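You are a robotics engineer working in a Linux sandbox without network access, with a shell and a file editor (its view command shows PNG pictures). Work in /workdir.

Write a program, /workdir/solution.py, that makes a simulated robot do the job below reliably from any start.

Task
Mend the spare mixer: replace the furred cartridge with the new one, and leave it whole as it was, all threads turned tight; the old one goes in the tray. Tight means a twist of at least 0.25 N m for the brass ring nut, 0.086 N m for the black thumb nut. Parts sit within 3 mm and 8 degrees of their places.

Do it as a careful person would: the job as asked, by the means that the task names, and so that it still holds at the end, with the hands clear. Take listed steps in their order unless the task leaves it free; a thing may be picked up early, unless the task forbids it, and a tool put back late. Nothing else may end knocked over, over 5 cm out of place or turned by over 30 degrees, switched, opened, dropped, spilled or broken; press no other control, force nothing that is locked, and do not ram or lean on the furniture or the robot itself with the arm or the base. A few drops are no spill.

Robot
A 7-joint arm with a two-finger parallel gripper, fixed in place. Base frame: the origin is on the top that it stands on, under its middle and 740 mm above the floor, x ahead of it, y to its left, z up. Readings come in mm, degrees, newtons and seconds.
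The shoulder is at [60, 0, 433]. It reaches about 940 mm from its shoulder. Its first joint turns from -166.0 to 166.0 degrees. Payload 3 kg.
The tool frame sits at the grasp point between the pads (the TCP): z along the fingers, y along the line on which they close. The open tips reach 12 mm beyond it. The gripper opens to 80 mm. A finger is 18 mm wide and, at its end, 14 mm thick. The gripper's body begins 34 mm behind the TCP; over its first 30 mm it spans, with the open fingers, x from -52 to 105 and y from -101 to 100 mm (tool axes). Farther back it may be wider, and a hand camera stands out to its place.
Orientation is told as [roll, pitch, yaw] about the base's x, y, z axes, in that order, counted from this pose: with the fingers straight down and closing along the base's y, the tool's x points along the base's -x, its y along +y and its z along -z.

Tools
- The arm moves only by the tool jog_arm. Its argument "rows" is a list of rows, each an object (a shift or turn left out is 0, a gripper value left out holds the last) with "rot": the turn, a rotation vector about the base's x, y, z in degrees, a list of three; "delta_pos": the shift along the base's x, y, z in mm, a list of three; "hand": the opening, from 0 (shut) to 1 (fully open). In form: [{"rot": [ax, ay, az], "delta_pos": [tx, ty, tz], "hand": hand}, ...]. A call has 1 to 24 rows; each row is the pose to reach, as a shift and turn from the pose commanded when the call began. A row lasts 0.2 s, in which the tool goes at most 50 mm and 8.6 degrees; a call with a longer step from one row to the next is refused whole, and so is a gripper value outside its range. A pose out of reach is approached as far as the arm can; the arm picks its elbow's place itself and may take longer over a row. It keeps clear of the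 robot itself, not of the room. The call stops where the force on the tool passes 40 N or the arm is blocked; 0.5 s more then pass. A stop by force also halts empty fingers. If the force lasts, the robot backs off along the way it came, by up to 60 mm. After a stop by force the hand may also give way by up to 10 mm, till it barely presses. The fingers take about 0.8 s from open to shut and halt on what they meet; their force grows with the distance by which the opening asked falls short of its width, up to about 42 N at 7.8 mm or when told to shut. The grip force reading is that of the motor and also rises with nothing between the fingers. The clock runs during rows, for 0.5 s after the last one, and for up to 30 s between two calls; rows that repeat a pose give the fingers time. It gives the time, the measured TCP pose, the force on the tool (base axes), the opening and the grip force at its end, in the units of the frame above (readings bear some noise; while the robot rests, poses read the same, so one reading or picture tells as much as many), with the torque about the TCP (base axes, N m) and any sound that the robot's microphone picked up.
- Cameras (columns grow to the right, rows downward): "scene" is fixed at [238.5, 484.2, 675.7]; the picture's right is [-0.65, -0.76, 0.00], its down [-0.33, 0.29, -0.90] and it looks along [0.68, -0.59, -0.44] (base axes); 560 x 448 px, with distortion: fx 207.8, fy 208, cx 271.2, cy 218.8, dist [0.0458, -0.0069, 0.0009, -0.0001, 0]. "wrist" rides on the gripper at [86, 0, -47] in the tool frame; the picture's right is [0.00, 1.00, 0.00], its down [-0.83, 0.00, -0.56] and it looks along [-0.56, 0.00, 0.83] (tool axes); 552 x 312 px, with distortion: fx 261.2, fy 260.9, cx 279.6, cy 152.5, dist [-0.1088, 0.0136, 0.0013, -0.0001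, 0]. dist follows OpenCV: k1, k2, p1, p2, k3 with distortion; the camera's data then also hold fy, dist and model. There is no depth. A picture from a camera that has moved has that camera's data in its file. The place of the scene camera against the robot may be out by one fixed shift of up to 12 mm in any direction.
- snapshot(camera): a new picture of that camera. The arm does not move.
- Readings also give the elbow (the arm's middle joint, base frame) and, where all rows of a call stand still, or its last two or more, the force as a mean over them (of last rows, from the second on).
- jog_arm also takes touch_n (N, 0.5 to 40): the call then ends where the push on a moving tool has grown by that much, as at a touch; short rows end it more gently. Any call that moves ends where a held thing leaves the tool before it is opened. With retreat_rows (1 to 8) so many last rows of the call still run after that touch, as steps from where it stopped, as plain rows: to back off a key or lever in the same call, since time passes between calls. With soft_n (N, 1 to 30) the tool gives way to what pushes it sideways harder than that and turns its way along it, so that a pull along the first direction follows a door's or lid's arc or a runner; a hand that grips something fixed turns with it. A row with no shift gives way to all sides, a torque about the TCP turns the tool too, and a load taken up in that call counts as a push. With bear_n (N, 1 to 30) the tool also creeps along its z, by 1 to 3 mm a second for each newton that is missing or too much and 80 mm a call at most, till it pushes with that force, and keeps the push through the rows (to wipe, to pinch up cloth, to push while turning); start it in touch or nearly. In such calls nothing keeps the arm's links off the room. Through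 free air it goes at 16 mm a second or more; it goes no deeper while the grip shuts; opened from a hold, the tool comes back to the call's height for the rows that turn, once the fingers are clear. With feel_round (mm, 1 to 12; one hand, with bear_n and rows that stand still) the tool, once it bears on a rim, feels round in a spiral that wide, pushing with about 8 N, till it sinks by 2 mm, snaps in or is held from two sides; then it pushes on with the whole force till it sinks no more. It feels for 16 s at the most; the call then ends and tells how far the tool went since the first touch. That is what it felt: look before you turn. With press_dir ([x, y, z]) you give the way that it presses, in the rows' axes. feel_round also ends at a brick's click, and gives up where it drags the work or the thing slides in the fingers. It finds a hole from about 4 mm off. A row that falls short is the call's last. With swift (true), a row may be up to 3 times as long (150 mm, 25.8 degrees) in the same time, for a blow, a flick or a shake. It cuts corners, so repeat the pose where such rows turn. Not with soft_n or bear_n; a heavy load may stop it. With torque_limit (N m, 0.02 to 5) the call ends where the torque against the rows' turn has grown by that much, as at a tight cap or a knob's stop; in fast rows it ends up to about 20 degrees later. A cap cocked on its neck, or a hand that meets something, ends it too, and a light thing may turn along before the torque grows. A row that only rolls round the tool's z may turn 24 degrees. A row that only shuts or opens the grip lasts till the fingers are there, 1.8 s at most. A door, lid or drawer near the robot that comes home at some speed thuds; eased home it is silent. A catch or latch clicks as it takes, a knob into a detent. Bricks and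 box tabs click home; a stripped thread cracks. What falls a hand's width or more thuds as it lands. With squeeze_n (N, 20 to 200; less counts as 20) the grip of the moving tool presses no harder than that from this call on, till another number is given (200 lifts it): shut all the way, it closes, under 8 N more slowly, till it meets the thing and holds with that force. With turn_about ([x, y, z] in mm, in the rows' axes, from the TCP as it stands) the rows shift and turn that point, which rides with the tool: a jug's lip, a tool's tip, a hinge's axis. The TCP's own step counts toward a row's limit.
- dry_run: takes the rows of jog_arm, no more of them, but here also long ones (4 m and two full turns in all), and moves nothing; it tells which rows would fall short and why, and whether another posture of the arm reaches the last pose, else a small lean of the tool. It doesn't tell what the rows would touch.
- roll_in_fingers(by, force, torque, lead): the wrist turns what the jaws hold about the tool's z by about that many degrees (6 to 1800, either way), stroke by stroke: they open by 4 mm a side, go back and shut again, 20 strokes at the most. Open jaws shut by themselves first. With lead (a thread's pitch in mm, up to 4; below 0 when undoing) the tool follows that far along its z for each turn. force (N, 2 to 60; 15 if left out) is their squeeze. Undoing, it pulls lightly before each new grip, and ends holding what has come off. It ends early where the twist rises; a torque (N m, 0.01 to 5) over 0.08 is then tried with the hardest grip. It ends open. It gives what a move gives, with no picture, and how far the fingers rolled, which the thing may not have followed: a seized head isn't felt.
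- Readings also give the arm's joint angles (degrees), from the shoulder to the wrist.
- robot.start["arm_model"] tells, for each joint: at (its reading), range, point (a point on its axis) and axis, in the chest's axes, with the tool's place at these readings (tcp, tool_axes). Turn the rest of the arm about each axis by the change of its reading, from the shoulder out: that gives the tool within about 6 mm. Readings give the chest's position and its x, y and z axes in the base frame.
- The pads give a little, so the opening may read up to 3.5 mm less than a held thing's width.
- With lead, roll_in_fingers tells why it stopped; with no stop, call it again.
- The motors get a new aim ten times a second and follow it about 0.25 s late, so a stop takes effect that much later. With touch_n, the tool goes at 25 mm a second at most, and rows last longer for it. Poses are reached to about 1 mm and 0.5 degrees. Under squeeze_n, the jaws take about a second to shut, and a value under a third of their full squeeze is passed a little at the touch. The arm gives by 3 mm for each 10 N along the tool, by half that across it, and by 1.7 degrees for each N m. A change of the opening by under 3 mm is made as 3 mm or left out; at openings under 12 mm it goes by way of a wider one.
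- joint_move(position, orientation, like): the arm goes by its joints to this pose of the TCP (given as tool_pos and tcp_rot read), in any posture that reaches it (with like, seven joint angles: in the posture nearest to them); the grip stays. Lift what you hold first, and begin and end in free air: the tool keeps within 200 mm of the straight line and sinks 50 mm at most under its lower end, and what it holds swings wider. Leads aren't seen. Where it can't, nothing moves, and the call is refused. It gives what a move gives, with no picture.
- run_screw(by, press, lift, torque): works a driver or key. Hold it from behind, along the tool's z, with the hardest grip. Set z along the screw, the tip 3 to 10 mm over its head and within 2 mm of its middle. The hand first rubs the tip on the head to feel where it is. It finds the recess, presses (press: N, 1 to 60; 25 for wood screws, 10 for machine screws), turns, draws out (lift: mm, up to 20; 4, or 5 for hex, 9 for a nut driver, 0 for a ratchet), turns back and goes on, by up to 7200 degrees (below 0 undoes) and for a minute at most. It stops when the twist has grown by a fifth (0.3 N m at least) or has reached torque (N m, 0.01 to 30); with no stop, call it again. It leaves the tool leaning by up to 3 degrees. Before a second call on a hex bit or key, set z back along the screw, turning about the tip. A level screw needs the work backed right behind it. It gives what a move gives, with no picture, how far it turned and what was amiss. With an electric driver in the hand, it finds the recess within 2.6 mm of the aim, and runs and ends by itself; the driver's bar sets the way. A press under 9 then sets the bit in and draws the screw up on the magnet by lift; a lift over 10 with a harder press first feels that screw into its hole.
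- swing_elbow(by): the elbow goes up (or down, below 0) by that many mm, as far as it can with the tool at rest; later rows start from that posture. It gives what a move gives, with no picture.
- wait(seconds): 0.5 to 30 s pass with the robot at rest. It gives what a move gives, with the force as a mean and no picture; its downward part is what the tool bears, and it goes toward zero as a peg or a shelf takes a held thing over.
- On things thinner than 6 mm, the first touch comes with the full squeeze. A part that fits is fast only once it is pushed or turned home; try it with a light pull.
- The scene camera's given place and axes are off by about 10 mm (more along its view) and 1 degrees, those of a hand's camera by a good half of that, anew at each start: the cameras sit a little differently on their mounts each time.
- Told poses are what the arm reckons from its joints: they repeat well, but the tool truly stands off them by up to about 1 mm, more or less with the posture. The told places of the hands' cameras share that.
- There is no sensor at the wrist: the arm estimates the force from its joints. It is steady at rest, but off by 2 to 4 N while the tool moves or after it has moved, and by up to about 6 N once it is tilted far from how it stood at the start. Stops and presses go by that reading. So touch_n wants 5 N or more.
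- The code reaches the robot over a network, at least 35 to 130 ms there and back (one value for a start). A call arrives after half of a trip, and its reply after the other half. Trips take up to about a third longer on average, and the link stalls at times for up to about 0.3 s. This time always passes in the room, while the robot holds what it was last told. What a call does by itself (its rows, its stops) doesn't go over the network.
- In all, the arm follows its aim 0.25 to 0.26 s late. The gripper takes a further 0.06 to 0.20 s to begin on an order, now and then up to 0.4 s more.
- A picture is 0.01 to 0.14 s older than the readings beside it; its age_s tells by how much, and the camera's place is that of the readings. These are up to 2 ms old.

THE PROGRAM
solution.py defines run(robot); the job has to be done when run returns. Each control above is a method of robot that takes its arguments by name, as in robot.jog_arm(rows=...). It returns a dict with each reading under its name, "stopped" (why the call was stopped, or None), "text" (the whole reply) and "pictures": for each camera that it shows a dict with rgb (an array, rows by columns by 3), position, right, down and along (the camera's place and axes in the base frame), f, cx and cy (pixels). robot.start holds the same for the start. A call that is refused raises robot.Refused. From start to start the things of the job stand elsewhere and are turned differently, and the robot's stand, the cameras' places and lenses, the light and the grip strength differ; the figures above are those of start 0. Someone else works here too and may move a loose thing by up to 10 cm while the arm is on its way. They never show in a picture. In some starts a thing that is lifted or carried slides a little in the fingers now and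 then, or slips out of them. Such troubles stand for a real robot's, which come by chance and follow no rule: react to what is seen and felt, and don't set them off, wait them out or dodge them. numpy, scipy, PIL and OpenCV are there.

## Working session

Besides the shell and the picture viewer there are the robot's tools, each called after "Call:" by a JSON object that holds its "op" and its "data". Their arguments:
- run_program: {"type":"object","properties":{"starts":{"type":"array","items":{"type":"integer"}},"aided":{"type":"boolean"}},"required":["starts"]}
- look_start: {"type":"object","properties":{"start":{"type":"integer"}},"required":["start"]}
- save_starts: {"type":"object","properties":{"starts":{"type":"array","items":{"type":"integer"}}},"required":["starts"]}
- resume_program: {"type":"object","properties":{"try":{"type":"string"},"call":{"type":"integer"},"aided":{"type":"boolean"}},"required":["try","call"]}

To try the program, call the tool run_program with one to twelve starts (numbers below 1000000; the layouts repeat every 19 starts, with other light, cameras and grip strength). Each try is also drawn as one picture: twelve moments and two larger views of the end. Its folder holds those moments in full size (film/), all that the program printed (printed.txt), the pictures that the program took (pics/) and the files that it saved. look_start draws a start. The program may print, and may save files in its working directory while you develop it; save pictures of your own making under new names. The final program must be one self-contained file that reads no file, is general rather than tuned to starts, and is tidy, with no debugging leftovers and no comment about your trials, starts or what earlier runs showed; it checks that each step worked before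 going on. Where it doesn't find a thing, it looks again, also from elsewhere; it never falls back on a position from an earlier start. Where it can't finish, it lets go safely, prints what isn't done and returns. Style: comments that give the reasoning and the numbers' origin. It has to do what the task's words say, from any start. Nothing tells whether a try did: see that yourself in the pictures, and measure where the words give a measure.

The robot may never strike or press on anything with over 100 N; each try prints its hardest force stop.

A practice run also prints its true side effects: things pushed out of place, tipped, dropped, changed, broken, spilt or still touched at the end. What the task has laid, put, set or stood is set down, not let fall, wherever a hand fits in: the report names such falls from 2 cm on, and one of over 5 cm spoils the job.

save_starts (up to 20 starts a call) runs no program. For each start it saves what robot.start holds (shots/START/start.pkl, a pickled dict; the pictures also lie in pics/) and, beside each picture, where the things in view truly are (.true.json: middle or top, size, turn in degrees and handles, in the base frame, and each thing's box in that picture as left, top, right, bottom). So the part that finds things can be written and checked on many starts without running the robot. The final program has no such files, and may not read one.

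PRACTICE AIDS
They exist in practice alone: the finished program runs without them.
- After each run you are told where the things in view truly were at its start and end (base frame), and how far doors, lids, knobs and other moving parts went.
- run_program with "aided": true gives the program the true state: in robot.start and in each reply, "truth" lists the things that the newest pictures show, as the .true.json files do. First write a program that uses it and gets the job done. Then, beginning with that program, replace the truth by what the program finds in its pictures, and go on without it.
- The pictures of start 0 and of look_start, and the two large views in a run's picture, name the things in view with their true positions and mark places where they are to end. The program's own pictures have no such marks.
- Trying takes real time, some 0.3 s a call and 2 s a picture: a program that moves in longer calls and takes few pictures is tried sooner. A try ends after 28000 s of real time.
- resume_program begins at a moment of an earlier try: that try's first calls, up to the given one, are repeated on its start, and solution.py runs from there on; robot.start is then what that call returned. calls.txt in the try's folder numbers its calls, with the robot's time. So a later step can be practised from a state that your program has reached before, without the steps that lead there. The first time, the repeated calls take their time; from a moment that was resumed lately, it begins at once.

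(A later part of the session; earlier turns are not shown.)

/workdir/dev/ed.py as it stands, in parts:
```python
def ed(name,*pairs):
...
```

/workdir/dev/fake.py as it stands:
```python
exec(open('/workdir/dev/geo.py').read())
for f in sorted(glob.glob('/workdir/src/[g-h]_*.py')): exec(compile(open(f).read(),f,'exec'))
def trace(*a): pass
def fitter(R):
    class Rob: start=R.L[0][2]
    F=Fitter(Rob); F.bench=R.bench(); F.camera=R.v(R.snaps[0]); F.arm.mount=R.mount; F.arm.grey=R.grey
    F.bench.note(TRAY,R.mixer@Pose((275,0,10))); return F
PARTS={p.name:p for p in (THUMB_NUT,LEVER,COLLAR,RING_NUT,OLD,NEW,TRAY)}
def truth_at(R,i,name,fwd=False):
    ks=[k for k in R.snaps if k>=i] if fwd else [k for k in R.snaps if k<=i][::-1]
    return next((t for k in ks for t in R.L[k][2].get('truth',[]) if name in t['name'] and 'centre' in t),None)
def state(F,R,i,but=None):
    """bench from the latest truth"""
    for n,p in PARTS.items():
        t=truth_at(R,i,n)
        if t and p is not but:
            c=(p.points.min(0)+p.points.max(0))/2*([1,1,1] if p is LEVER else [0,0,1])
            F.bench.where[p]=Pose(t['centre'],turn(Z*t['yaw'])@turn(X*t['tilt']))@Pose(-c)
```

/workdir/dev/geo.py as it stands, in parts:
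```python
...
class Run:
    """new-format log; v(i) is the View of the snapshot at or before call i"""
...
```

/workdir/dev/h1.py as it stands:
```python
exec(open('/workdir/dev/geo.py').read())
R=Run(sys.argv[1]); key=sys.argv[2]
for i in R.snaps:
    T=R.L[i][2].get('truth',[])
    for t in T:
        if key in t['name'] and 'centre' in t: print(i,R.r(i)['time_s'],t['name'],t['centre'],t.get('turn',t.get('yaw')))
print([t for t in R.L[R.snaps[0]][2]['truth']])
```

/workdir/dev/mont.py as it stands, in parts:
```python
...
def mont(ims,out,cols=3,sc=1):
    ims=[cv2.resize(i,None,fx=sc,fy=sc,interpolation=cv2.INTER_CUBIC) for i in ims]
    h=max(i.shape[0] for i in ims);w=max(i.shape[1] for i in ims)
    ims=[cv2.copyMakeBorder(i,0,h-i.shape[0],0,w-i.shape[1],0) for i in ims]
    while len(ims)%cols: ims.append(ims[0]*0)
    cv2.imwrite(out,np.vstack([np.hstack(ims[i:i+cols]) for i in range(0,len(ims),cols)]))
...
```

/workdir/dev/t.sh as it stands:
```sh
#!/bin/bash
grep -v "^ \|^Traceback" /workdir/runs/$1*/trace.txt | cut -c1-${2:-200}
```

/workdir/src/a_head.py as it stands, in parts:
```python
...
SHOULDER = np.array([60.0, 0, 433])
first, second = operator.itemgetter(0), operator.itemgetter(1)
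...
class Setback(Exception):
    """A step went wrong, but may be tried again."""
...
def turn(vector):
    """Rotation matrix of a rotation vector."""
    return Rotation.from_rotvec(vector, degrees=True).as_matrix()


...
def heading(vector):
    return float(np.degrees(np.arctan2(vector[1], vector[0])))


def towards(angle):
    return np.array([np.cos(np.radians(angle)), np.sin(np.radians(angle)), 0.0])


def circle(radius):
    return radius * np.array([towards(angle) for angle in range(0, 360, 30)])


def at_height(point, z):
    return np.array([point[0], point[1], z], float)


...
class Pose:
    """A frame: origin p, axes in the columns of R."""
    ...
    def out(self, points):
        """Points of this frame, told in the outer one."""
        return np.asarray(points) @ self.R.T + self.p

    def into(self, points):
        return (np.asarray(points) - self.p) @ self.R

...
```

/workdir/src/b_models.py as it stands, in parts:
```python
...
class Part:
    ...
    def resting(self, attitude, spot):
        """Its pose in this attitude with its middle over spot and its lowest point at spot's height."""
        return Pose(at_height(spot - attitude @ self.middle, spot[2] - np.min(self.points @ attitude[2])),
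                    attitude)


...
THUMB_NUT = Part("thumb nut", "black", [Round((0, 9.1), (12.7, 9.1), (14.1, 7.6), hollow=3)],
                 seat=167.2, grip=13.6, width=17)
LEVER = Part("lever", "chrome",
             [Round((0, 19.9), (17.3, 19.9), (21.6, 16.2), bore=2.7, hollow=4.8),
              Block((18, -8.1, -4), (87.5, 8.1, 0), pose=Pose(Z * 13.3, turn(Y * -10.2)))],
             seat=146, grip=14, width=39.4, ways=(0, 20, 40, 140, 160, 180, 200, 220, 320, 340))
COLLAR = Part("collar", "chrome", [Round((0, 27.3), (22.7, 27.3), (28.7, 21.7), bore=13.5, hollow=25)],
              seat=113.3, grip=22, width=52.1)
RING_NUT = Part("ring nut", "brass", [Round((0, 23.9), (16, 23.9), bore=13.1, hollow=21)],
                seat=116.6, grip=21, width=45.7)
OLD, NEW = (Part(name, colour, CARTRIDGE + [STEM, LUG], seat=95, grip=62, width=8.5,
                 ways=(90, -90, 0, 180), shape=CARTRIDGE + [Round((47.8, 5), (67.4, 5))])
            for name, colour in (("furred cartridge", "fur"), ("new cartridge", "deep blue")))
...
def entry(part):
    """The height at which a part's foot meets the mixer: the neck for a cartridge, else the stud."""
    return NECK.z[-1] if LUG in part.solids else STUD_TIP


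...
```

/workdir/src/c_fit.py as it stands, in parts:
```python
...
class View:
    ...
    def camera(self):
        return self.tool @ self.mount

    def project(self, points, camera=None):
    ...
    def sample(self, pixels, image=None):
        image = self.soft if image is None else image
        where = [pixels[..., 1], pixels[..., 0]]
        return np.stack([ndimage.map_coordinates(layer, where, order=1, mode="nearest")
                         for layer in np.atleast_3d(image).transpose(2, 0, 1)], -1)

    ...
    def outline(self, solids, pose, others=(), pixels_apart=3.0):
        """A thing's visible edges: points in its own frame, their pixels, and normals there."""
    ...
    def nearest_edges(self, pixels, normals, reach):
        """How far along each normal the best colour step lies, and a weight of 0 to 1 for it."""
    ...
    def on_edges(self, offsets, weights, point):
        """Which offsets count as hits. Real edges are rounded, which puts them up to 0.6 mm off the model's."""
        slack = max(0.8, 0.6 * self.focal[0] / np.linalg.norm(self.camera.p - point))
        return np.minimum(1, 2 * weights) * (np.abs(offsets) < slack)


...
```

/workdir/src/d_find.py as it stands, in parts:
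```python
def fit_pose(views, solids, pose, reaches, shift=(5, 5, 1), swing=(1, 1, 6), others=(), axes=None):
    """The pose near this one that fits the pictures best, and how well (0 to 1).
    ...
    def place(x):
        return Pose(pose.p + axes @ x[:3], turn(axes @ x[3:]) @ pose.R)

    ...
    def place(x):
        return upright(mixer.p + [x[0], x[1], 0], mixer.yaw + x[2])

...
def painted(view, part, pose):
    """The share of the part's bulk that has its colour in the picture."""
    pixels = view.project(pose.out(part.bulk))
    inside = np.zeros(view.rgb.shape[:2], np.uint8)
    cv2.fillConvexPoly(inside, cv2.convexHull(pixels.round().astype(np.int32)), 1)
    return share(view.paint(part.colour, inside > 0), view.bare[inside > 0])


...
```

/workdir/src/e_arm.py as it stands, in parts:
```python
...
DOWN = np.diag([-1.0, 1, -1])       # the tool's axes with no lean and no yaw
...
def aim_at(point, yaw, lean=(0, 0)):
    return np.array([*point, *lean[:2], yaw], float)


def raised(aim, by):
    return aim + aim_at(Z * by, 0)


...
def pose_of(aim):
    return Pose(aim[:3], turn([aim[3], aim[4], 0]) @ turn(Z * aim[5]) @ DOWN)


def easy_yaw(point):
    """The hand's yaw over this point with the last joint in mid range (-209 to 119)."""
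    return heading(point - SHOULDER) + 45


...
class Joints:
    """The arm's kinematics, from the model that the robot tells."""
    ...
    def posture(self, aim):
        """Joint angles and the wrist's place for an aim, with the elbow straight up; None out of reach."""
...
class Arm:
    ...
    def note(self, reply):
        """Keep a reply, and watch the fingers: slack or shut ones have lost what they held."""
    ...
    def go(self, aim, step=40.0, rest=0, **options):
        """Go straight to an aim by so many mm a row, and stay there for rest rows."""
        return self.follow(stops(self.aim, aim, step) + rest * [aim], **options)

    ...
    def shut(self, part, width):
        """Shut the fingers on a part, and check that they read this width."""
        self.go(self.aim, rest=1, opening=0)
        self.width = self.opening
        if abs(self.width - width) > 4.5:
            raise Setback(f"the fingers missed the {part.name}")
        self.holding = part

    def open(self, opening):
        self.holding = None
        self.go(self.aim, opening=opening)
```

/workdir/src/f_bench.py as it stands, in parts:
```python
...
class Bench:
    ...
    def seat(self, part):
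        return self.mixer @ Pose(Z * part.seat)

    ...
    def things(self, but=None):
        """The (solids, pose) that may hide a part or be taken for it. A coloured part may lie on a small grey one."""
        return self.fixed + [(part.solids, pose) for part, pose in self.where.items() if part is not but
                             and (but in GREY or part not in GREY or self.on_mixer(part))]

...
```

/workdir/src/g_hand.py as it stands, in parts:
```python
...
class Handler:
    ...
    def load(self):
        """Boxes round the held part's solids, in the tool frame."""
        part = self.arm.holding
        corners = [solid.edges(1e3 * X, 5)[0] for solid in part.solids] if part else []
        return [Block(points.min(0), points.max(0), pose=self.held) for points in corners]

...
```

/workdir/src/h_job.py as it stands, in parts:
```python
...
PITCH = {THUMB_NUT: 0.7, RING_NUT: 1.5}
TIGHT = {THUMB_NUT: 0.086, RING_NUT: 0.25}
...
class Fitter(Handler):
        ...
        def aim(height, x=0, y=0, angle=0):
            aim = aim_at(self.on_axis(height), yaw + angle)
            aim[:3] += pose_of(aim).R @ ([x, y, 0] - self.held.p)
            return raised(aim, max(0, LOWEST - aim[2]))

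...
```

```bash
cd /workdir && cat dev/q.py dev/c.py; python dev/q.py 021_start90 440 489 | cut -c1-170; python - <<'E'
import pickle
L=pickle.load(open('/workdir/runs/021_start89/log.pkl','rb'))
print(L[263][1], L[263][2]['text'])
for i in range(236,263):
    r=L[i][2]
    if L[i][0]=='jog_arm' and len(L[i][1]['rows'])>10: print(i,r['tool_pos'],r['ft_torque'],r['opening'],r['contact_force'])
E
```

```text
import sys,pickle,numpy as np
L=pickle.load(open(f'/workdir/runs/{sys.argv[1]}/log.pkl','rb'))
for i in range(int(sys.argv[2]),min(len(L),int(sys.argv[3])+1)):
    n,k,r=L[i]
    if isinstance(r,dict) and 'joint angles' in r: print(i,n[:4],len(k.get('rows',[])),r['time_s'],np.round(r['tool_pos']),np.round(r['tcp_rot']),np.round(r['joint angles']))
"""c.py RUN a b: calls in detail"""
import sys,pickle,numpy as np
L=pickle.load(open(f'/workdir/runs/{sys.argv[1]}/log.pkl','rb'))
for i in range(int(sys.argv[2]),min(len(L),int(sys.argv[3])+1)):
    n,k,r=L[i]
    if isinstance(r,str): print(i,n,r); continue
    if n=='snapshot': print(i,'snap',[(t['name'][-9:],t['centre'],t['yaw'],t['tilt']) for t in r.get('truth',[]) if 'centre' in t and any(w in t['name'] for w in sys.argv[4:])]); continue
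    last=k['rows'][-1] if 'rows' in k else {}
    print(i,n[:4],len(k.get('rows',[])),np.round(last.get('delta_pos',[]),1).tolist(),'h%.0f'%(80*last['hand']) if 'hand' in last else '','|',r['time_s'],r['tool_pos'],r['tcp_rot'],'F',r['contact_force'],'o',r['opening'],r['grip_force'],r.get('heard',''),str(r['stopped'] or '')[11:48])
440 jog_ 1 809.5 [368.  -7.  71.] [  0. -20.  33.] [   7.   27.   -5.  151.  142.   20. -171.]
441 jog_ 17 814.2 [418. -20. 135.] [ -0.   0. -44.] [ 36.  18. -27. 157.  51.  11.   3.]
442 join 0 816.3 [418. -21. 136.] [  0.   0. -44.] [ -3.  14.   0. 161.   1.   5.  40.]
444 jog_ 24 823.9 [426. -31. 135.] [  0.   0. 114.] [-39.  18.  24. 156. -46.  10. -85.]
445 jog_ 4 825.4 [430. -37. 135.] [  0.   0. 136.] [ -44.   19.   27.  155.  -50.   12. -105.]
446 join 0 827.4 [430. -37. 135.] [  0.  -0. 136.] [  -6.   15.    0.  159.   -0.    6. -142.]
447 jog_ 1 828.2 [430. -37. 130.] [  0.  -0. 136.] [  -6.   17.    0.  158.   -0.    5. -141.]
449 jog_ 12 834.2 [396.  74. 129.] [   0.   -0. -179.] [   4.   15.    3.  163.  -20.    3. -154.]
450 jog_ 1 835.0 [396.  74. 128.] [   0.   -0. -179.] [   4.   15.    3.  162.  -20.    2. -154.]
452 jog_ 8 840.5 [396.   9. 128.] [  -0.  -10. -150.] [  -9.   15.    8.  158.  -25.   17. -187.]
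453 jog_ 2 841.6 [396.   9.  79.] [   0.  -10. -150.] [  -3.   26.    0.  154.  -34.   10. -180.]
455 jog_ 1 842.6 [392.   8.  64.] [   0.  -10. -150.] [  -1.   29.   -2.  154.  -36.    8. -178.]
457 jog_ 1 844.1 [391.   6.  55.] [   0.  -10. -150.] [  -0.   31.   -4.  153.  -37.    6. -177.]
458 jog_ 2 845.1 [390.   7.  55.] [   0.  -10. -150.] [   0.   31.   -4.  153.  -37.    6. -177.]
459 jog_ 2 846.2 [391.   7.  54.] [   0.  -10. -150.] [   0.   31.   -4.  153.  -37.    5. -176.]
460 jog_ 2 847.2 [390.   6.  54.] [   0.  -10. -150.] [  -0.   31.   -4.  153.  -37.    6. -177.]
461 jog_ 8 849.5 [385.   4.  25.] [   0.  -10. -150.] [   4.   37.   -8.  151.  -36.    1. -176.]
462 jog_ 2 850.7 [386.   4.  25.] [   0.  -10. -150.] [   4.   37.   -8.  151.  -36.    1. -176.]
463 jog_ 5 852.4 [392.   7.  65.] [   0.  -10. -150.] [  -1.   29.   -3.  154.  -35.    8. -178.]
464 jog_ 24 858.0 [376.  34.  64.] [-0. -0. 59.] [  1.  31.  10. 161.  24. -13. -73.]
465 jog_ 5 859.7 [370.  45.  66.] [  0. -15.  45.] [-20.  39.  17. 166.  -2. -33. -50.]
467 jog_ 4 861.9 [375.  24.  66.] [  0. -18.  45.] [-32.  41.  22. 165.  -2. -32. -59.]
469 jog_ 7 865.0 [379. -45.  66.] [  0. -22.  45.] [-50.  42.  20. 163. -19. -29. -63.]
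471 jog_ 1 866.0 [380. -45.  71.] [ -0. -22.  45.] [-50.  40.  20. 164. -19. -28. -63.]
473 jog_ 24 871.9 [380. -45.  26.] [ -0. -22.  45.] [-46.  50.  16. 158. -18. -32. -65.]
474 jog_ 1 873.2 [380. -45.  26.] [ -0. -22.  45.] [-46.  50.  16. 158. -18. -32. -65.]
475 jog_ 4 874.7 [366. -58.  72.] [  0. -22.  45.] [-52.  40.  19. 165. -22. -28. -63.]
476 jog_ 1 876.1 [366. -58.  72.] [  0. -22.  45.] [-53.  40.  19. 165. -23. -28. -63.]
477 jog_ 4 878.4 [366. -58. 216.] [ -0. -22.  45.] [ -48.   10.    9.  155. -120.  -24.   39.]
478 jog_ 14 881.2 [392. -54. 214.] [-0. -0. 15.] [  36.   22.  -54.  138. -146.  -33.  119.]
479 jog_ 1 882.1 [392. -54. 214.] [-0. -0. 15.] [  35.   22.  -54.  138. -146.  -33.  119.]
480 jog_ 4 882.9 [392. -54. 218.] [-0. -1. 15.] [  36.   21.  -54.  138. -146.  -32.  119.]
481 jog_ 1 883.8 [392. -55. 218.] [-0. -1. 15.] [  36.   21.  -54.  138. -146.  -32.  119.]
482 jog_ 13 885.1 [393. -62. 216.] [-0. -1. 15.] [  34.   22.  -54.  138. -146.  -33.  118.]
483 jog_ 1 886.0 [394. -62. 216.] [-0. -0. 15.] [  34.   22.  -54.  138. -146.  -33.  118.]
484 jog_ 19 887.1 [395. -67. 215.] [-0. -0. 15.] [  31.   22.  -51.  137. -148.  -33.  119.]
485 jog_ 1 887.9 [395. -67. 215.] [-0. -0. 15.] [  31.   22.  -51.  137. -148.  -33.  119.]
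486 jog_ 24 889.1 [401. -65. 214.] [-0. -1. 16.] [  31.   22.  -50.  136. -147.  -33.  118.]
487 jog_ 1 890.0 [401. -65. 214.] [-0. -1. 16.] [  31.   22.  -50.  136. -147.  -33.  118.]
488 jog_ 4 890.8 [400. -65. 218.] [-0. -1. 16.] [  31.   22.  -51.  137. -147.  -32.  118.]
489 jog_ 1 891.6 [400. -65. 218.] [-0. -1. 16.] [  31.   22.  -51.  137. -147.  -32.  118.]
{'by': 720, 'force': 20, 'torque': 0.375, 'lead': 1.5} time_s: 531.5
tool_pos: [325.1, 338.8, 141.4]
tcp_rot: [0.7, -0.1, 91.5]
contact_force: [1.9, -1.1, -0.1]
mean force: [1.52, -0.4, -0.12]
ft_torque: [-0.03, 0.12, 0.06]
opening: 69.3
grip_force: 0.1
joint angles: [41.5, 18.9, 8.2, 148.6, -9.3, 13.2, -33.1]
elbow: [187.3, 128.1, 705.0]
chest position: [0.1, 0.1, 433.0]
chest axes: [[1.0, 0.0, 0.0], [0.0, 1.0, 0.0], [0.0, 0.0, 1.0]]
fingers rolled: 565.0
strokes: 8
236 [325.5, 339.5, 141.4] [-0.1, -0.07, 0.25] 46.4 [1.0, 3.3, 0.1]
241 [324.5, 339.0, 141.0] [0.07, -0.02, 0.04] 57.4 [0.0, -0.8, 0.5]
243 [325.8, 339.3, 140.7] [-0.04, 0.05, 0.21] 46.2 [4.4, 1.0, -0.7]
246 [324.5, 339.3, 141.3] [0.06, 0.08, 0.22] 57.2 [0.1, -0.5, 0.5]
248 [325.5, 339.1, 140.6] [-0.19, 0.18, -0.1] 46.4 [3.2, 2.6, 0.0]
251 [324.5, 339.1, 140.9] [0.13, 0.09, 0.08] 57.4 [2.2, 0.2, -0.1]
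253 [325.4, 339.2, 140.7] [-0.08, 0.12, 0.27] 46.4 [4.0, 0.5, 0.1]
256 [324.4, 339.3, 141.1] [0.0, 0.11, 0.16] 57.4 [1.0, 0.2, -1.5]
258 [325.2, 339.1, 141.3] [-0.16, 0.05, -0.04] 45.8 [-0.8, -0.6, 1.8]
```

```bash
cd /workdir && cat > dev/l1.py <<'E'
exec(open('/workdir/dev/fake.py').read())
import pickle
L=pickle.load(open('/workdir/runs/021_start90/log.pkl','rb')); J=Joints(L[0][2]); print(J.range.T)
for z in (25,70,140,215,300):
    print(z,[(r,None if (p:=J.posture(aim_at((60+r,0,z),45))) is None else int(p[0][5])) for r in (260,280,300,320,340,360,380,400,450)])
for d in sorted(glob.glob('/workdir/runs/02[01]_*')+glob.glob('/workdir/runs/019_*')):
    L=pickle.load(open(d+'/log.pkl','rb')); Q=np.array([r['joint angles'] for n,k,r in L if isinstance(r,dict) and 'joint angles' in r])
    b=Q[:,5]*np.cos(np.radians(Q[:,4]))
    print(d[-11:],'q5max %.0f q6min %.0f bendmin %.0f q7 %.0f %.0f'%(np.abs(Q[:,4]).max(),Q[:,5].min(),b.min(),Q[:,6].min(),Q[:,6].max()),'short',sum(isinstance(r,dict) and 'out of reach' in r.get('text','') for n,k,r in L),'refused',sum(isinstance(r,str) for n,k,r in L),'jm',sum(n=='joint_move' for n,k,r in L))
E
python dev/l1.py
```

```text
[[-164.  -99. -164.    6. -164.  -33. -209.]
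 [ 164.   99.  164.  174.  164.  179.  119.]]
25 [(260, None), (280, -23), (300, -20), (320, -17), (340, -13), (360, -11), (380, -8), (400, -5), (450, 1)]
70 [(260, None), (280, None), (300, -14), (320, -11), (340, -8), (360, -5), (380, -3), (400, 0), (450, 5)]
140 [(260, None), (280, None), (300, None), (320, None), (340, 3), (360, 5), (380, 7), (400, 9), (450, 13)]
215 [(260, None), (280, None), (300, None), (320, None), (340, None), (360, 20), (380, 21), (400, 22), (450, 25)]
300 [(260, None), (280, None), (300, None), (320, None), (340, 38), (360, 38), (380, 37), (400, 37), (450, 38)]
019_start47 q5max 58 q6min -5 bendmin -5 q7 -177 113 short 0 refused 0 jm 14
019_start50 q5max 70 q6min -16 bendmin -14 q7 -178 80 short 0 refused 0 jm 16
019_start53 q5max 72 q6min -20 bendmin -19 q7 -178 76 short 0 refused 0 jm 16
019_start55 q5max 53 q6min -15 bendmin -15 q7 -179 78 short 0 refused 0 jm 15
019_start57 q5max 52 q6min -19 bendmin -18 q7 -174 76 short 0 refused 0 jm 11
019_start58 q5max 58 q6min -19 bendmin -18 q7 -179 94 short 0 refused 0 jm 18
019_start59 q5max 53 q6min -6 bendmin -6 q7 -180 109 short 0 refused 0 jm 15
019_start60 q5max 77 q6min -21 bendmin -18 q7 -178 80 short 0 refused 0 jm 18
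019_start63 q5max 49 q6min -7 bendmin -7 q7 -176 103 short 0 refused 0 jm 12
019_start64 q5max 55 q6min -3 bendmin -3 q7 -178 78 short 0 refused 0 jm 14
019_start65 q5max 72 q6min -12 bendmin -12 q7 -180 89 short 0 refused 0 jm 10
019_start67 q5max 54 q6min -18 bendmin -18 q7 -175 76 short 0 refused 0 jm 12
020_start68 q5max 58 q6min 7 bendmin 7 q7 -184 77 short 0 refused 0 jm 5
020_start69 q5max 60 q6min -7 bendmin -7 q7 -179 90 short 0 refused 0 jm 10
020_start70 q5max 56 q6min -8 bendmin -8 q7 -183 79 short 0 refused 0 jm 10
020_start71 q5max 51 q6min -18 bendmin -18 q7 -179 76 short 0 refused 0 jm 9
020_start72 q5max 40 q6min -3 bendmin -3 q7 -187 86 short 0 refused 0 jm 19
020_start73 q5max 50 q6min -16 bendmin -15 q7 -184 102 short 0 refused 0 jm 19
020_start74 q5max 54 q6min -14 bendmin -14 q7 -198 77 short 0 refused 0 jm 22
020_start75 q5max 53 q6min -5 bendmin -5 q7 -180 80 short 0 refused 0 jm 10
020_start76 q5max 58 q6min -6 bendmin -5 q7 -180 91 short 0 refused 0 jm 8
020_start77 q5max 71 q6min 0 bendmin 0 q7 -179 108 short 3 refused 1 jm 18
020_start78 q5max 48 q6min -7 bendmin -6 q7 -180 91 short 0 refused 0 jm 12
020_start79 q5max 68 q6min -14 bendmin -14 q7 -178 78 short 0 refused 0 jm 15
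021_start80 q5max 55 q6min -17 bendmin -17 q7 -177 78 short 0 refused 0 jm 14
021_start81 q5max 54 q6min -13 bendmin -13 q7 -166 92 short 0 refused 0 jm 15
021_start82 q5max 47 q6min -7 bendmin -7 q7 -176 77 short 0 refused 0 jm 12
021_start83 q5max 54 q6min -2 bendmin -2 q7 -178 78 short 0 refused 0 jm 13
021_start84 q5max 53 q6min -12 bendmin -12 q7 -180 77 short 0 refused 0 jm 13
021_start85 q5max 52 q6min -8 bendmin -8 q7 -179 80 short 0 refused 0 jm 12
021_start86 q5max 54 q6min -15 bendmin -15 q7 -179 76 short 0 refused 0 jm 13
021_start87 q5max 48 q6min 8 bendmin 7 q7 -180 76 short 0 refused 0 jm 12
021_start88 q5max 53 q6min -16 bendmin -14 q7 -178 92 short 0 refused 0 jm 14
021_start89 q5max 59 q6min -9 bendmin -8 q7 -177 89 short 0 refused 0 jm 16
021_start90 q5max 148 q6min -33 bendmin -33 q7 -187 119 short 9 refused 2 jm 25
021_start91 q5max 55 q6min -18 bendmin -17 q7 -179 78 short 0 refused 0 jm 12
```

```bash
cd /workdir && dev/t.sh 021_start90 170 | grep "thumb\|hole\|SETB" | grep -v "sight\|confirm" | head -40; python dev/h1.py 021_start90 thumb | cut -c1-100 | awk 'NR%1==0' | tail -25
```

```text
28 76s grip thumb nut 16.60 [0.31 0.03 0.40 0.22 0.03 0.03]
57 125s put thumb nut [431.6 7.18 21.5 -0.00 0.00 44.9] 17.72
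58 131s SETBACK the thumb nut has slipped out of the fingers
65 140s examine thumb nut [0.58] [446.3 56.0 19.1] 90.00 -98.32
68 148s examine thumb nut [0.57 0.74] [445.8 55.8 19.1] 90.00 -97.74
68 148s hole 1 0.35 0.13
269 509s SETBACK the collar has slipped out of the fingers
338 611s pick thumb nut [452.8 54.9 23.5 0.00 0.00 82.3] 14.00
346 622s grip thumb nut 13.70 [0.15 -0.16 -0.20 -0.22 -0.17 0.14]
347 623s put thumb nut [431.7 7.17 23.3 0.00 0.00 194.1] 22.69
350 629s hold thumb nut 0.49 0.97 free 0.75 [-0.07 0.60 -0.92] 0.13 False
351 635s down thumb nut [-0.54 0.53 -0.31 0.02 -0.10 0.23] 0.00 [429.3 14.5 19.1]
360 648s examine thumb nut [0.84] [425.9 22.1 24.1] 180.00 -0.00
360 648s hole 0 0.84 0.88
363 654s examine thumb nut [0.84 0.88] [426.2 22.0 24.1] 180.00 -0.02
363 654s hole 0 0.84 0.89
363 654s hole 0 0.84 0.87
363 654s pick thumb nut [426.2 22.0 26.1 43.3 25.0 -60.0] 17
374 674s grip thumb nut 16.60 [0.26 -0.27 -0.21 -0.18 0.31 -0.10]
375 675s put thumb nut [424.9 2.45 23.9 11.5 -16.4 35.1] 23.39
379 682s hold thumb nut 0.84 -0.21 free 0.79 [-0.81 0.00 -0.66] 12.27 False
380 686s down thumb nut [0.07 0.25 19.8 -0.02 0.23 0.06] 0.70 [426.3 3.56 23.0]
385 693s examine thumb nut [0.66] [413.7 -12.2 19.1] 90.00 148.68
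389 702s examine thumb nut [0.66 0.61] [413.9 -12.3 19.1] 90.00 148.16
394 716s examine thumb nut [0.66 0.62 0.59] [414.1 -12.2 19.1] 90.00 -32.65
396 722s examine thumb nut [0.64 0.62 0.61 0.62] [414.3 -12.2 19.1] 90.00 147.27
396 722s hole 1 0.50 0.13
396 722s pick thumb nut [410.5 -18.1 24.9 8.41 -5.41 -122.7] 17
405 740s grip thumb nut 16.60 [-0.15 -0.68 0.22 0.22 -0.03 -0.06]
406 742s put thumb nut [407.4 -16.8 25.6 31.6 -33.4 -136.5] 29.22
409 746s hold thumb nut 0.54 9.78 free 0.71 [-2.36 -0.15 0.94] 1.95 False
410 752s down thumb nut [-0.61 -0.18 0.43 0.03 0.17 0.08] -1.40 [405.6 -18.1 17.0]
416 761s examine thumb nut [0.80] [403.0 -22.3 24.1] 180.00 0.01
416 761s hole 0 0.84 0.92
421 772s examine thumb nut [0.81 0.77] [402.9 -22.2 24.1] 180.00 0.01
421 772s hole 0 0.84 0.92
421 772s hole 0 0.84 0.89
421 772s pick thumb nut [402.9 -22.2 26.1 25.0 43.3 -30.0] 17
431 790s grip thumb nut 16.60 [0.35 0.34 -0.11 -0.07 0.04 0.09]
432 791s put thumb nut [382.2 2.67 23.6 10.9 -16.8 33.1] 22.91
363 653.6 black thumb nut [425.0, 22.0, 17.0] -109.0
368 666.3 black thumb nut [425.0, 22.0, 17.0] -109.0
370 667.4 black thumb nut [425.0, 22.0, 17.0] -109.0
379 682.2 black thumb nut [431.0, 7.0, 65.0] -38.0
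385 693.3 black thumb nut [410.0, -18.0, 19.0] -122.0
389 701.5 black thumb nut [410.0, -18.0, 19.0] -122.0
394 715.8 black thumb nut [410.0, -18.0, 19.0] -122.0
396 722.1 black thumb nut [410.0, -18.0, 19.0] -122.0
400 734.3 black thumb nut [410.0, -18.0, 19.0] -122.0
402 735.3 black thumb nut [410.0, -18.0, 19.0] -122.0
409 745.8 black thumb nut [409.0, -15.0, 65.0] 45.0
416 761.0 black thumb nut [403.0, -22.0, 17.0] 58.0
421 772.2 black thumb nut [403.0, -22.0, 17.0] 58.0
426 783.7 black thumb nut [403.0, -22.0, 17.0] 58.0
428 784.7 black thumb nut [403.0, -22.0, 17.0] 58.0
436 800.0 black thumb nut [388.0, 7.0, 65.0] 123.0
443 816.3 black thumb nut [386.0, 5.0, 19.0] 121.0
448 828.2 black thumb nut [386.0, 5.0, 19.0] 121.0
451 835.0 black thumb nut [386.0, 5.0, 19.0] 121.0
454 841.6 black thumb nut [386.0, 5.0, 19.0] 121.0
456 842.6 black thumb nut [386.0, 5.0, 19.0] 121.0
466 859.7 black thumb nut [369.0, 45.0, 59.0] -45.0
468 861.9 black thumb nut [374.0, 24.0, 60.0] -45.0
472 866.0 black thumb nut [379.0, -44.0, 64.0] -46.0
[{'name': 'new cartridge', 'centre': [681.0, 216.0, 50.0], 'size': [38.0, 35.0, 80.0], 'yaw': 105.0,
```

```bash
cd /workdir && cat dev/zz.py; python dev/zz.py 021_start90:thumb:65,68,341,343,360,385,389,394,396,400,402,443,448,451,454,456; python dev/c.py 021_start90 374 385 thumb | cut -c1-190
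```

```text
"""zz.py 'RUN:name:c1,c2' ... : zoom on things by truth"""
exec(open('/workdir/dev/geo.py').read())
ims=[]
for a in sys.argv[1:]:
    run,name,cs=a.split(':'); R=Run(run); half=55
    for i in map(int,cs.split(',')):
        v=R.v(i); t=dict(centre=eval(name),tilt='?') if name[0]=='[' else next(t for k in [v.i]+R.snaps[R.snaps.index(v.i):] for t in R.L[k][2].get('truth',[]) if name in t['name'] and 'centre' in t)
        c=v.project(np.array(t['centre'])); h=half*v.focal[0]/np.linalg.norm(v.camera.p-t['centre']); s=120/h
        im=cv2.warpAffine((255*(v.rgb[:,:,::-1]/255)**.7).astype('u1'),np.array([[s,0,120-s*c[0]],[0,s,120-s*c[1]]]),(240,240),flags=cv2.INTER_CUBIC)
        ims.append(lab(im,f"{run[-2:]}:{v.i} tilt {t['tilt']}"))
mont(ims,'/workdir/v/a.png',6)
374 jog_ 2 [0.0, 0.0, 0.0] h0 | 673.6 [426.3, 21.2, 25.9] [-0.6, 50.0, -60.4] F [1.3, -1.2, 1.4] o 16.6 36.3  
375 jog_ 5 [15.3, -26.5, 25.7]  | 675.3 [442.1, -5.6, 51.8] [-0.6, 50.0, -60.4] F [-0.5, 1.5, -0.1] o 16.6 36.9  
376 jog_ 24 [-16.4, 7.5, 0.0]  | 681.2 [425.3, 2.8, 52.0] [0.1, -19.9, 34.6] F [-0.1, 1.1, -0.3] o 16.6 36.8  
377 joint_move it found no way there; nothing moved
378 jog_ 1 [0.0, 0.0, 17.1]  | 682.2 [424.9, 2.7, 68.6] [0.1, -19.8, 34.7] F [0.0, -0.5, -2.6] o 16.6 37.0  
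379 snap [('thumb nut', [431.0, 7.0, 65.0], -38.0, 110)]
380 jog_ 24 [0.0, 0.0, -47.0]  | 686.1 [425.0, 2.7, 43.7] [0.1, -19.8, 35.1] F [0.6, 0.3, 0.7] o 16.6 37.0  
381 jog_ 1 [0.0, 0.0, 0.0] h33 | 687.2 [425.0, 2.7, 43.6] [0.1, -19.8, 35.1] F [0.5, 0.3, 0.9] o 32.6 0.0  
382 jog_ 4 [-13.8, -9.8, 47.0]  | 688.6 [411.3, -7.1, 90.9] [0.0, -19.8, 35.2] F [-1.2, 1.7, -2.9] o 32.6 0.1  
383 jog_ 1 [0.0, 0.0, 0.0] h80 | 689.9 [411.2, -7.4, 90.5] [0.6, -19.9, 34.9] F [0.2, -0.1, -3.1] o 79.9 0.1  
384 jog_ 14 [20.7, 4.5, 44.3] h80 | 693.3 [431.5, -2.7, 134.2] [0.4, 0.2, 91.0] F [-0.1, 0.2, -0.1] o 79.9 0.1  
385 snap [('thumb nut', [410.0, -18.0, 19.0], -122.0, 86)]
```

View /workdir/v/a.png

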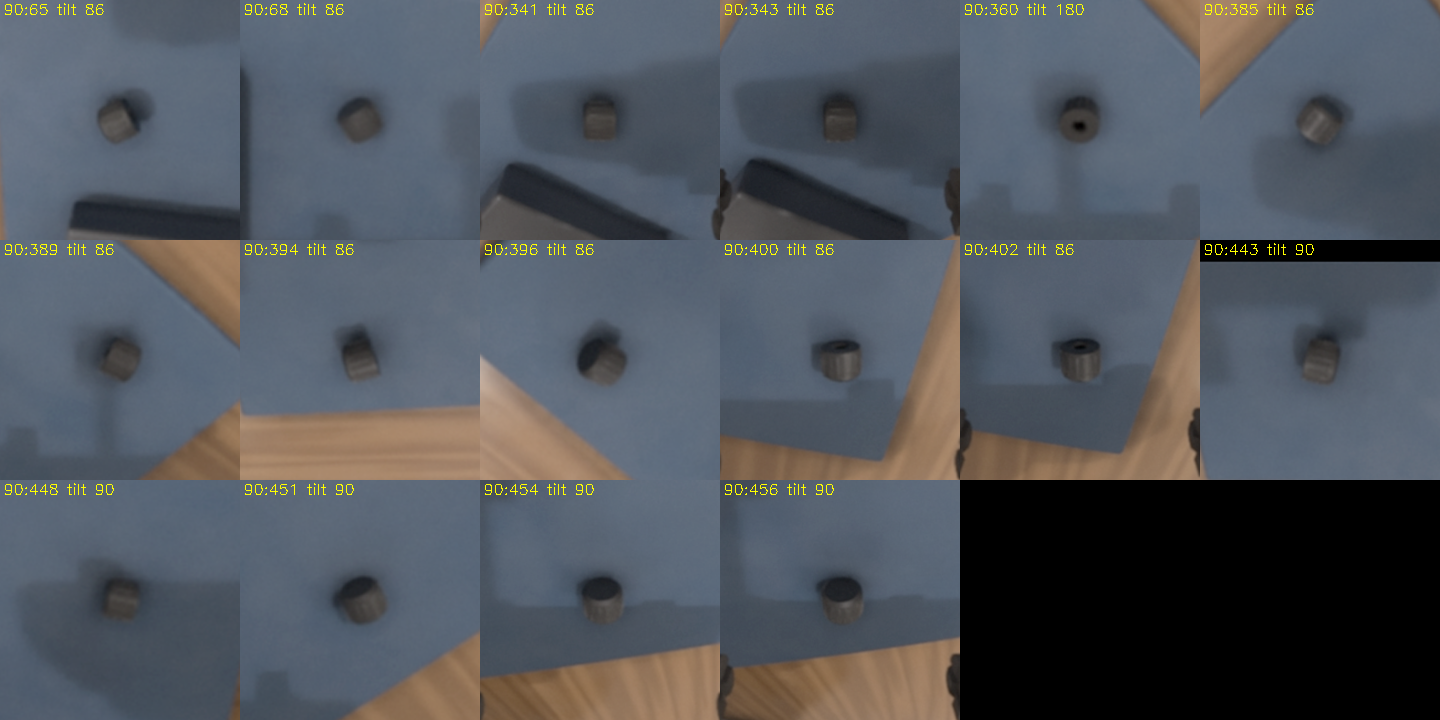

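```bash
cd /workdir && cat > dev/l2.py <<'E'
import pickle,glob,sys,numpy as np
for d in sorted(sum((glob.glob(f'/workdir/runs/{g}_*') for g in sys.argv[1].split(',')),[])):
    L=pickle.load(open(d+'/log.pkl','rb')); prev=None; out=[]
    for i,(n,k,r) in enumerate(L):
        if not isinstance(r,dict) or 'tool_pos' not in r or n=='snapshot': continue
        if 'touch_n' in k and r['stopped']:
            way=np.array(k['rows'][-1]['delta_pos']); l=np.linalg.norm(way); u=way/l
            gone=(np.array(r['tool_pos'])-prev['tool_pos'])@u
            out.append('%d:t%d %.0f/%.0f F%.1f>%.1f'%(i,k['touch_n'],gone,l,-np.array(prev['contact_force'])@u,-np.array(r['contact_force'])@u))
        prev=r
    print(d[-11:-8],d[-2:],' | '.join(out[:6]))
E
python dev/l2.py 019,021 | cut -c1-200
cat > dev/l3.py <<'E'
exec(open('/workdir/dev/fake.py').read())
for name,cs in (('021_start90',(65,68,341,343,385,389,394,396,400,402,443,448,451,454,456)),('018_start53',(78,81,448,453,457))):
  R=Run(name); F=fitter(R)
  for i in cs:
    v=R.v(i); t=next(t for n,t in v.T.items() if 'thumb' in n)
    fs=[fit_pose([v],THUMB_NUT.shape,THUMB_NUT.resting(turn(Z*y)@turn(Y*90),at_height(t['centre'],t['centre'][2]-9)),(6,4,2,2),(3,3,.01),(.01,.01,8)) for y in range(0,360,20)]
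    p,s=max(fs,key=second); o=[]
    for end in (p,p@Pose(2*THUMB_NUT.middle,turn(X*180))):
        eye=end.into(v.camera.p); f=-eye[2]/np.linalg.norm(eye)
        if f>.1:
            S=[v.sample(v.project(end.out(circle(r)))).mean(1) for r in (1,4.5,5.5)]
            o+=['%s f%.2f  h%.0f c%.2f %.2f'%('foot' if end is p else 'top ',f,S[0].mean(),1-S[0].mean()/np.median(S[1]),1-S[0].mean()/np.median(S[2]))]
    print(name[-2:],i,'%.2f'%s,*o)
E
python dev/l3.py
```

```text
019 47 67:t6 45/47 F0.0>1.5 | 103:t6 45/47 F-1.2>0.8 | 265:t7 12/12 F0.8>0.7 | 322:t7 2/14 F1.2>1.4 | 331:t7 0/14 F2.7>1.7 | 341:t7 19/20 F0.2>2.5
019 50 88:t6 44/47 F1.4>2.8 | 103:t6 44/47 F0.5>1.5 | 119:t6 45/47 F-0.7>1.1 | 165:t6 45/47 F-2.9>2.2 | 209:t7 20/21 F-0.1>1.5 | 247:t7 11/12 F0.3>2.2
019 53 64:t6 44/47 F-0.8>1.7 | 82:t6 44/47 F-1.7>0.3 | 98:t6 45/47 F-0.4>0.8 | 140:t6 44/47 F-0.8>1.5 | 183:t7 20/21 F-0.5>1.7 | 222:t7 11/14 F1.0>1.1
019 55 67:t6 44/47 F-0.4>-0.2 | 85:t6 45/47 F-1.4>-1.1 | 103:t6 44/47 F0.8>0.5 | 150:t6 46/47 F-0.9>-1.3 | 196:t7 8/21 F-0.5>-1.4 | 267:t7 11/12 F-1.2>0.1
019 57 61:t6 45/47 F-1.4>-0.8 | 77:t6 45/47 F-0.8>0.5 | 96:t6 45/47 F-0.7>0.6 | 222:t7 10/12 F1.2>2.4 | 308:t7 34/36 F-0.8>0.9 | 339:t7 11/13 F0.2>2.5
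019 58 87:t6 44/47 F-0.7>-0.1 | 121:t6 45/47 F0.0>0.8 | 163:t6 43/47 F0.7>1.0 | 187:t6 45/47 F-1.2>0.0 | 266:t7 11/12 F-0.6>0.4 | 320:t7 14/14 F-0.5>-0.3
019 59 65:t6 44/47 F1.2>0.3 | 80:t6 43/47 F0.0>-1.8 | 95:t6 46/47 F-1.3>0.0 | 139:t6 45/47 F-0.6>1.3 | 278:t7 14/14 F0.3>1.3 | 314:t7 34/36 F-0.6>0.5
019 60 67:t6 44/47 F-0.3>1.0 | 82:t6 43/47 F-0.6>-0.6 | 100:t6 45/47 F0.2>2.6 | 142:t6 45/47 F-1.3>1.7 | 206:t6 43/47 F1.0>2.7 | 238:t7 19/21 F-1.3>1.7
019 63 61:t6 45/47 F-0.4>1.4 | 77:t6 44/47 F0.2>2.6 | 94:t6 45/47 F0.4>1.2 | 138:t6 42/47 F-0.9>1.5 | 160:t6 42/47 F-0.7>1.9 | 183:t7 20/21 F-0.5>3.2
019 64 65:t6 44/47 F-0.1>1.3 | 81:t6 44/47 F-0.4>1.0 | 98:t6 45/47 F-0.6>-0.2 | 144:t6 46/47 F-0.4>1.6 | 164:t6 45/47 F-1.4>1.3 | 187:t7 20/21 F-0.3>2.1
019 65 66:t6 44/47 F-0.8>0.6 | 81:t6 44/47 F-0.9>1.1 | 99:t6 45/47 F-2.3>1.0 | 111:t8 25/25 F-1.5>1.4 | 144:t6 45/47 F-0.7>1.1 | 166:t6 41/47 F-2.1>-0.9
019 67 63:t6 45/47 F0.6>1.7 | 81:t6 45/47 F1.3>1.2 | 100:t6 45/47 F1.6>1.6 | 144:t6 45/47 F0.8>2.4 | 167:t6 45/47 F-0.8>3.3 | 190:t7 6/21 F1.0>2.1
021 80 39:t6 45/47 F-0.3>0.5 | 104:t6 43/47 F-2.8>-1.6 | 120:t6 45/47 F0.6>0.4 | 185:t6 45/47 F-1.8>0.3 | 263:t7 12/14 F-0.8>-0.2 | 357:t7 34/36 F-2.5>-0.4
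021 81 69:t6 44/47 F0.1>0.5 | 87:t6 44/47 F-0.6>-0.3 | 101:t6 45/47 F-0.8>-0.8 | 147:t6 46/47 F1.3>1.3 | 196:t7 8/21 F0.4>0.3 | 248:t7 11/12 F-0.9>1.3
021 82 63:t6 44/47 F0.2>0.4 | 80:t6 44/47 F-0.2>0.5 | 97:t6 45/47 F2.2>1.7 | 142:t6 44/47 F0.6>2.0 | 189:t7 8/21 F-0.3>0.4 | 194:t7 8/21 F0.1>-0.5
021 83 65:t6 44/47 F0.9>2.5 | 81:t6 43/47 F-1.1>1.5 | 96:t6 42/47 F1.4>1.5 | 141:t6 42/47 F0.6>2.1 | 164:t6 42/47 F0.2>0.9 | 227:t7 12/14 F0.6>2.2
021 84 66:t6 44/47 F-0.4>0.8 | 84:t6 45/47 F-1.5>0.8 | 101:t6 44/47 F-2.1>-0.6 | 148:t6 45/47 F0.7>0.9 | 251:t7 11/12 F-1.5>-0.7 | 311:t7 19/20 F-1.1>-0.5
021 85 66:t6 44/47 F-0.5>-0.3 | 83:t6 45/47 F-1.2>0.7 | 101:t6 44/47 F1.2>2.7 | 146:t6 45/47 F-0.8>1.0 | 196:t7 19/21 F-1.8>0.0 | 237:t7 10/12 F-0.2>0.0
021 86 66:t6 44/47 F0.0>0.4 | 106:t6 44/47 F-1.3>1.8 | 150:t6 46/47 F-1.5>0.0 | 173:t6 45/47 F-1.8>0.2 | 254:t7 11/14 F0.2>0.1 | 393:t7 11/13 F0.5>-0.9
021 87 61:t6 43/47 F-4.1>-0.3 | 78:t6 44/47 F-3.4>-0.2 | 95:t6 43/47 F-2.6>-1.0 | 141:t6 45/47 F-2.4>-1.6 | 162:t6 45/47 F-1.6>0.6 | 227:t7 11/12 F-0.8>0.3
021 88 88:t6 45/47 F-0.6>-0.3 | 106:t6 45/47 F-1.8>1.0 | 123:t6 45/47 F-0.5>0.9 | 169:t6 45/47 F-0.6>0.5 | 193:t6 45/47 F-1.8>-0.4 | 280:t7 11/12 F-0.9>0.0
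021 89 65:t6 46/47 F-1.2>0.5 | 83:t6 44/47 F-1.7>2.7 | 99:t6 45/47 F0.2>1.9 | 144:t6 45/47 F-0.7>1.5 | 167:t6 45/47 F-1.1>1.4 | 235:t7 11/12 F0.2>1.5
021 90 78:t6 44/47 F-1.0>0.4 | 94:t6 45/47 F-2.8>0.4 | 139:t6 46/47 F-2.4>-0.1 | 220:t7 12/14 F-1.1>0.2 | 329:t7 34/36 F-1.2>0.8 | 351:t6 46/47 F-2.2>0.0
021 91 65:t6 45/47 F-1.9>-0.3 | 97:t6 45/47 F0.3>1.4 | 169:t6 41/47 F-1.0>-1.2 | 232:t7 11/12 F-1.8>-1.4 | 323:t7 21/36 F-1.3>-4.3 | 361:t7 10/13 F-0.8>-2.2
90 65 0.62 foot f0.26  h17 c0.25 0.30
90 68 0.72 top  f0.34  h23 c0.05 0.12
90 341 0.58
90 343 0.61
90 385 0.64 top  f0.25  h23 c0.05 0.07
90 389 0.60 foot f0.17  h21 c0.15 0.20
90 394 0.61 foot f0.12  h38 c0.07 0.11
90 396 0.62 foot f0.49  h15 c0.02 0.06
90 400 0.70 foot f0.43  h10 c0.47 0.46
90 402 0.73 foot f0.49  h7 c0.51 0.52
90 443 0.76
90 448 0.55
90 451 0.69 top  f0.56  h16 c-0.02 0.08
90 454 0.73 top  f0.71  h16 c-0.02 -0.03
90 456 0.78 top  f0.75  h15 c-0.01 -0.00
53 78 0.70 foot f0.28  h20 c0.24 0.30
53 81 0.74
53 448 0.53 top  f0.28  h39 c-0.30 -0.30
53 453 0.53 top  f0.13  h27 c0.09 0.10
53 457 0.70 foot f0.25  h37 c0.16 0.18
```

```bash
cd /workdir && python - <<'E'
import sys; sys.path.insert(0,'/workdir/dev'); from ed import ed
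ed('d','''            hole, face = (view.sample(view.project(end.out(circle(radius)))).mean() for radius in (1, 5.5))
            votes[i] += facing * np.clip(0.95 - hole / face, -0.05, 0.1)
''','''            hole, face = (np.median(view.sample(view.project(end.out(circle(r)))).sum(1)) for r in (1, 4.5))
            votes[i] += facing * np.clip(0.85 - hole / face, -0.1, 0.2)     # the hole is darker by a quarter or more
''')
ed('e','''                # The arm is stretched with its elbow at 27 degrees.
                return (angles, points[5]) if inside.all() and angles[3] > 42 else None
''','''                # The arm is stretched with its elbow at 27 degrees. A wrist that is bent
                # inward and aside at once flips over as the hand rises.
                outward, aside, _ = angles[5] * towards(angles[4])
                sound = inside.all() and angles[3] > 42 and (outward > 0 or abs(aside) < 6)
                return (angles, points[5]) if sound else None
''',
('    def straighten(self):','    def shut(self'),'''    def feel(self, aim, step, force=7):
        """Go toward an aim till the hand touches something; gives the way left.

        The joints' friction can feign a touch, but only a real one comes again at the same place.
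        """
        left = np.inf
        while True:
            arrived = self.go(aim, step, touch_n=force)
            before, left = left, np.linalg.norm((aim - self.at)[:3])
            if arrived or not 3 < left < before - 1:
                return left

    def swing(self, aim):
        """Go to an aim by the joints, and so into the arm's usual posture, if that can be done."""
        posture, goal = self.joints.posture(aim), pose_of(aim)
        orientation = Rotation.from_matrix(goal.R @ DOWN).as_euler("xyz", degrees=True)
        with contextlib.suppress(self.robot.Refused):
            if posture:
                self.note(self.robot.joint_move(position=goal.p.tolist(), orientation=orientation.tolist(),
                                                like=posture[0].tolist()))
                self.aim = self.at if self.reply["stopped"] else aim

    def straighten(self):
        """In free air, put the elbow back up. It creeps aside as the arm works, which uses up the wrist's range."""
        if abs(self.reply["joint angles"][2]) > 15:
            self.swing(self.aim)

    def unwind(self):
        """Get a joint off its stop. The hand swings wide in that, so it goes well above the leaflet first."""
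        self.go(raised(self.aim, max(0, 350 - self.aim[2])))
        point = at_height(SHOULDER + 480 * towards(heading(self.aim[:3] - SHOULDER)), 350)
        self.swing(aim_at(point, easy_yaw(point)))

''')
ed('g','''        raise Setback("the hand was stopped on its way")''','''        arm.unwind()
        raise Setback("the hand was stopped on its way")''',
'''        if not arm.go(aim, step=4, touch_n=8) and np.linalg.norm((arm.at - aim)[:3]) > 2:''','''        if arm.feel(aim, step=4, force=8) > 2.5:''',
'''arm.go(raised(aim, -2), step=2, touch_n=6)''','''arm.feel(raised(aim, -2), step=2, force=6)''',
'''170 - way, reach - 650]''','''170 - way, abs(reach - 510) - 140]''')
ed('h','''arm.go(aim(entry(part) + 5, *aside), step=4, touch_n=7)''','''arm.feel(aim(entry(part) + 5, *aside), step=4)''',
'''arm.go(aim(foot - 2, *aside), step=2, touch_n=7)''','''arm.feel(aim(foot - 2, *aside), step=2)''',
'''arm.go(top, step=2, touch_n=7)''','''arm.feel(top, step=2)''',
('        arm.note(self.robot.roll_in','    def refit'),'''        for force in (20, 30, 40):
            arm.note(self.robot.roll_in_fingers(by=360, force=force, torque=1.5 * TIGHT[part], lead=PITCH[part]))
            arm.aim = arm.at
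            if "rose to the torque" in arm.reply["text"]:
                return
        raise Setback(f"the {part.name} doesn't get tight")

''')
E
cat dev/ed.py; grep -n -A8 "def shut" src/e_arm.py | head -12; grep -n -A3 "def refit" src/h_job.py; grep -h "seated" runs/021_*/trace.txt | awk '{print $4,$5,$6,$7,$8}' | sed 's/\[.*//' | sort | awk '{a[$1]=a[$1] " " $(NF-1) $NF} END{for(k in a) print k,a[k]}'
```

```text
def ed(name,*pairs):
    import glob
    p=glob.glob(f'/workdir/src/{name}_*.py')[0]; s=open(p).read()
    for a,b in zip(pairs[::2],pairs[1::2]):
        if isinstance(a,tuple):
            i=s.index(a[0]); j=s.index(a[1],i+1) if a[1] else len(s); s=s[:i]+b+s[j:]
        else:
            assert s.count(a)==1,(s.count(a),a); s=s.replace(a,b)
    open(p,'w').write(s)
199:    def shut(self, part, width):
200-        """Shut the fingers on a part, and check that they read this width."""
201-        self.go(self.aim, rest=1, opening=0)
202-        self.width = self.opening
203-        if abs(self.width - width) > 4.5:
204-            raise Setback(f"the fingers missed the {part.name}")
205-        self.holding = part
206-
207-    def open(self, opening):
260:    def refit(self, part):
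261-        """Put a part on the mixer and check that it sits right. One that sits wrong there comes off first."""
262-        bench = self.bench
263-        if bench.on_mixer(part):
new  (0.510.47) (0.510.57) (0.520.52) (0.520.61) (0.540.52) (0.540.57) (0.550.53) (0.570.59) (0.580.58) (0.590.57) (0.610.55) (0.620.60)
ring  (0.780.82) (0.790.89) (0.810.70) (0.810.75) (0.820.81) (0.830.79) (0.830.80) (0.840.81) (0.850.81) (0.860.84) (0.890.80) (0.900.81) (0.930.75)
thumb  (0.840.87) (0.840.89) (0.840.89) (0.850.87) (0.860.87) (0.860.91) (0.870.88) (0.880.89) (0.890.88) (0.890.93) (0.910.87)
lever  (0.790.90) (0.810.91) (0.820.82) (0.850.83) (0.860.90) (0.870.78) (0.870.88) (0.870.89) (0.880.81) (0.900.89) (0.900.90) (0.910.89)
collar  (0.760.68) (0.800.79) (0.800.82) (0.830.80) (0.830.83) (0.840.85) (0.840.86) (0.850.84) (0.860.85) (0.880.86) (0.890.83) (0.890.85)
```

```bash
cd /workdir && cat > dev/l4.py <<'E'
exec(open('/workdir/dev/fake.py').read())
ims=[]
for d in sorted(glob.glob('/workdir/runs/021_*'))[:12]:
    R=Run(d.split('/')[-1]); F=fitter(R)
    i=next(int(l.split()[0]) for l in open(d+'/trace.txt') if 'seated new' in l)
    v=R.v(i); b=F.bench
    for p in (OLD,RING_NUT,COLLAR,LEVER,THUMB_NUT): del b.where[p]
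    o=b.things(NEW); p,s=fit_pose([v],NEW.solids,b.seat(NEW),(8,5,3,2),(3,3,3),(3,3,5),o)
    _,px,nm=v.outline(NEW.shape,p,o); h=v.on_edges(*v.nearest_edges(px,nm,2),p.p)
    print(d[-2:],'%.2f edges %.2f paint %.2f'%(s,h.mean(),painted(v,NEW,p)))
    im=cv2.resize(v.rgb[:,:,::-1].astype('u1'),None,fx=3,fy=3)
    for q,k in zip(px,h): cv2.circle(im,tuple((q*3+1).astype(int)),1,(0,255,0) if k>.5 else (0,0,255),-1)
    c=(px.mean(0)*3).astype(int); ims.append(im[max(0,c[1]-200):c[1]+200,c[0]-200:c[0]+200])
mont([cv2.resize(i,(400,400)) for i in ims[:4]],'/workdir/v/a.png',4)
E
python dev/l4.py
```

```text
80 0.60 edges 0.50 paint 0.67
81 0.67 edges 0.55 paint 0.70
82 0.71 edges 0.64 paint 0.40
83 0.66 edges 0.55 paint 0.68
84 0.65 edges 0.51 paint 0.65
85 0.73 edges 0.61 paint 0.68
86 0.65 edges 0.58 paint 0.34
87 0.63 edges 0.56 paint 0.33
88 0.70 edges 0.59 paint 0.36
89 0.72 edges 0.61 paint 0.42
90 0.56 edges 0.48 paint 0.68
91 0.60 edges 0.52 paint 0.70
```

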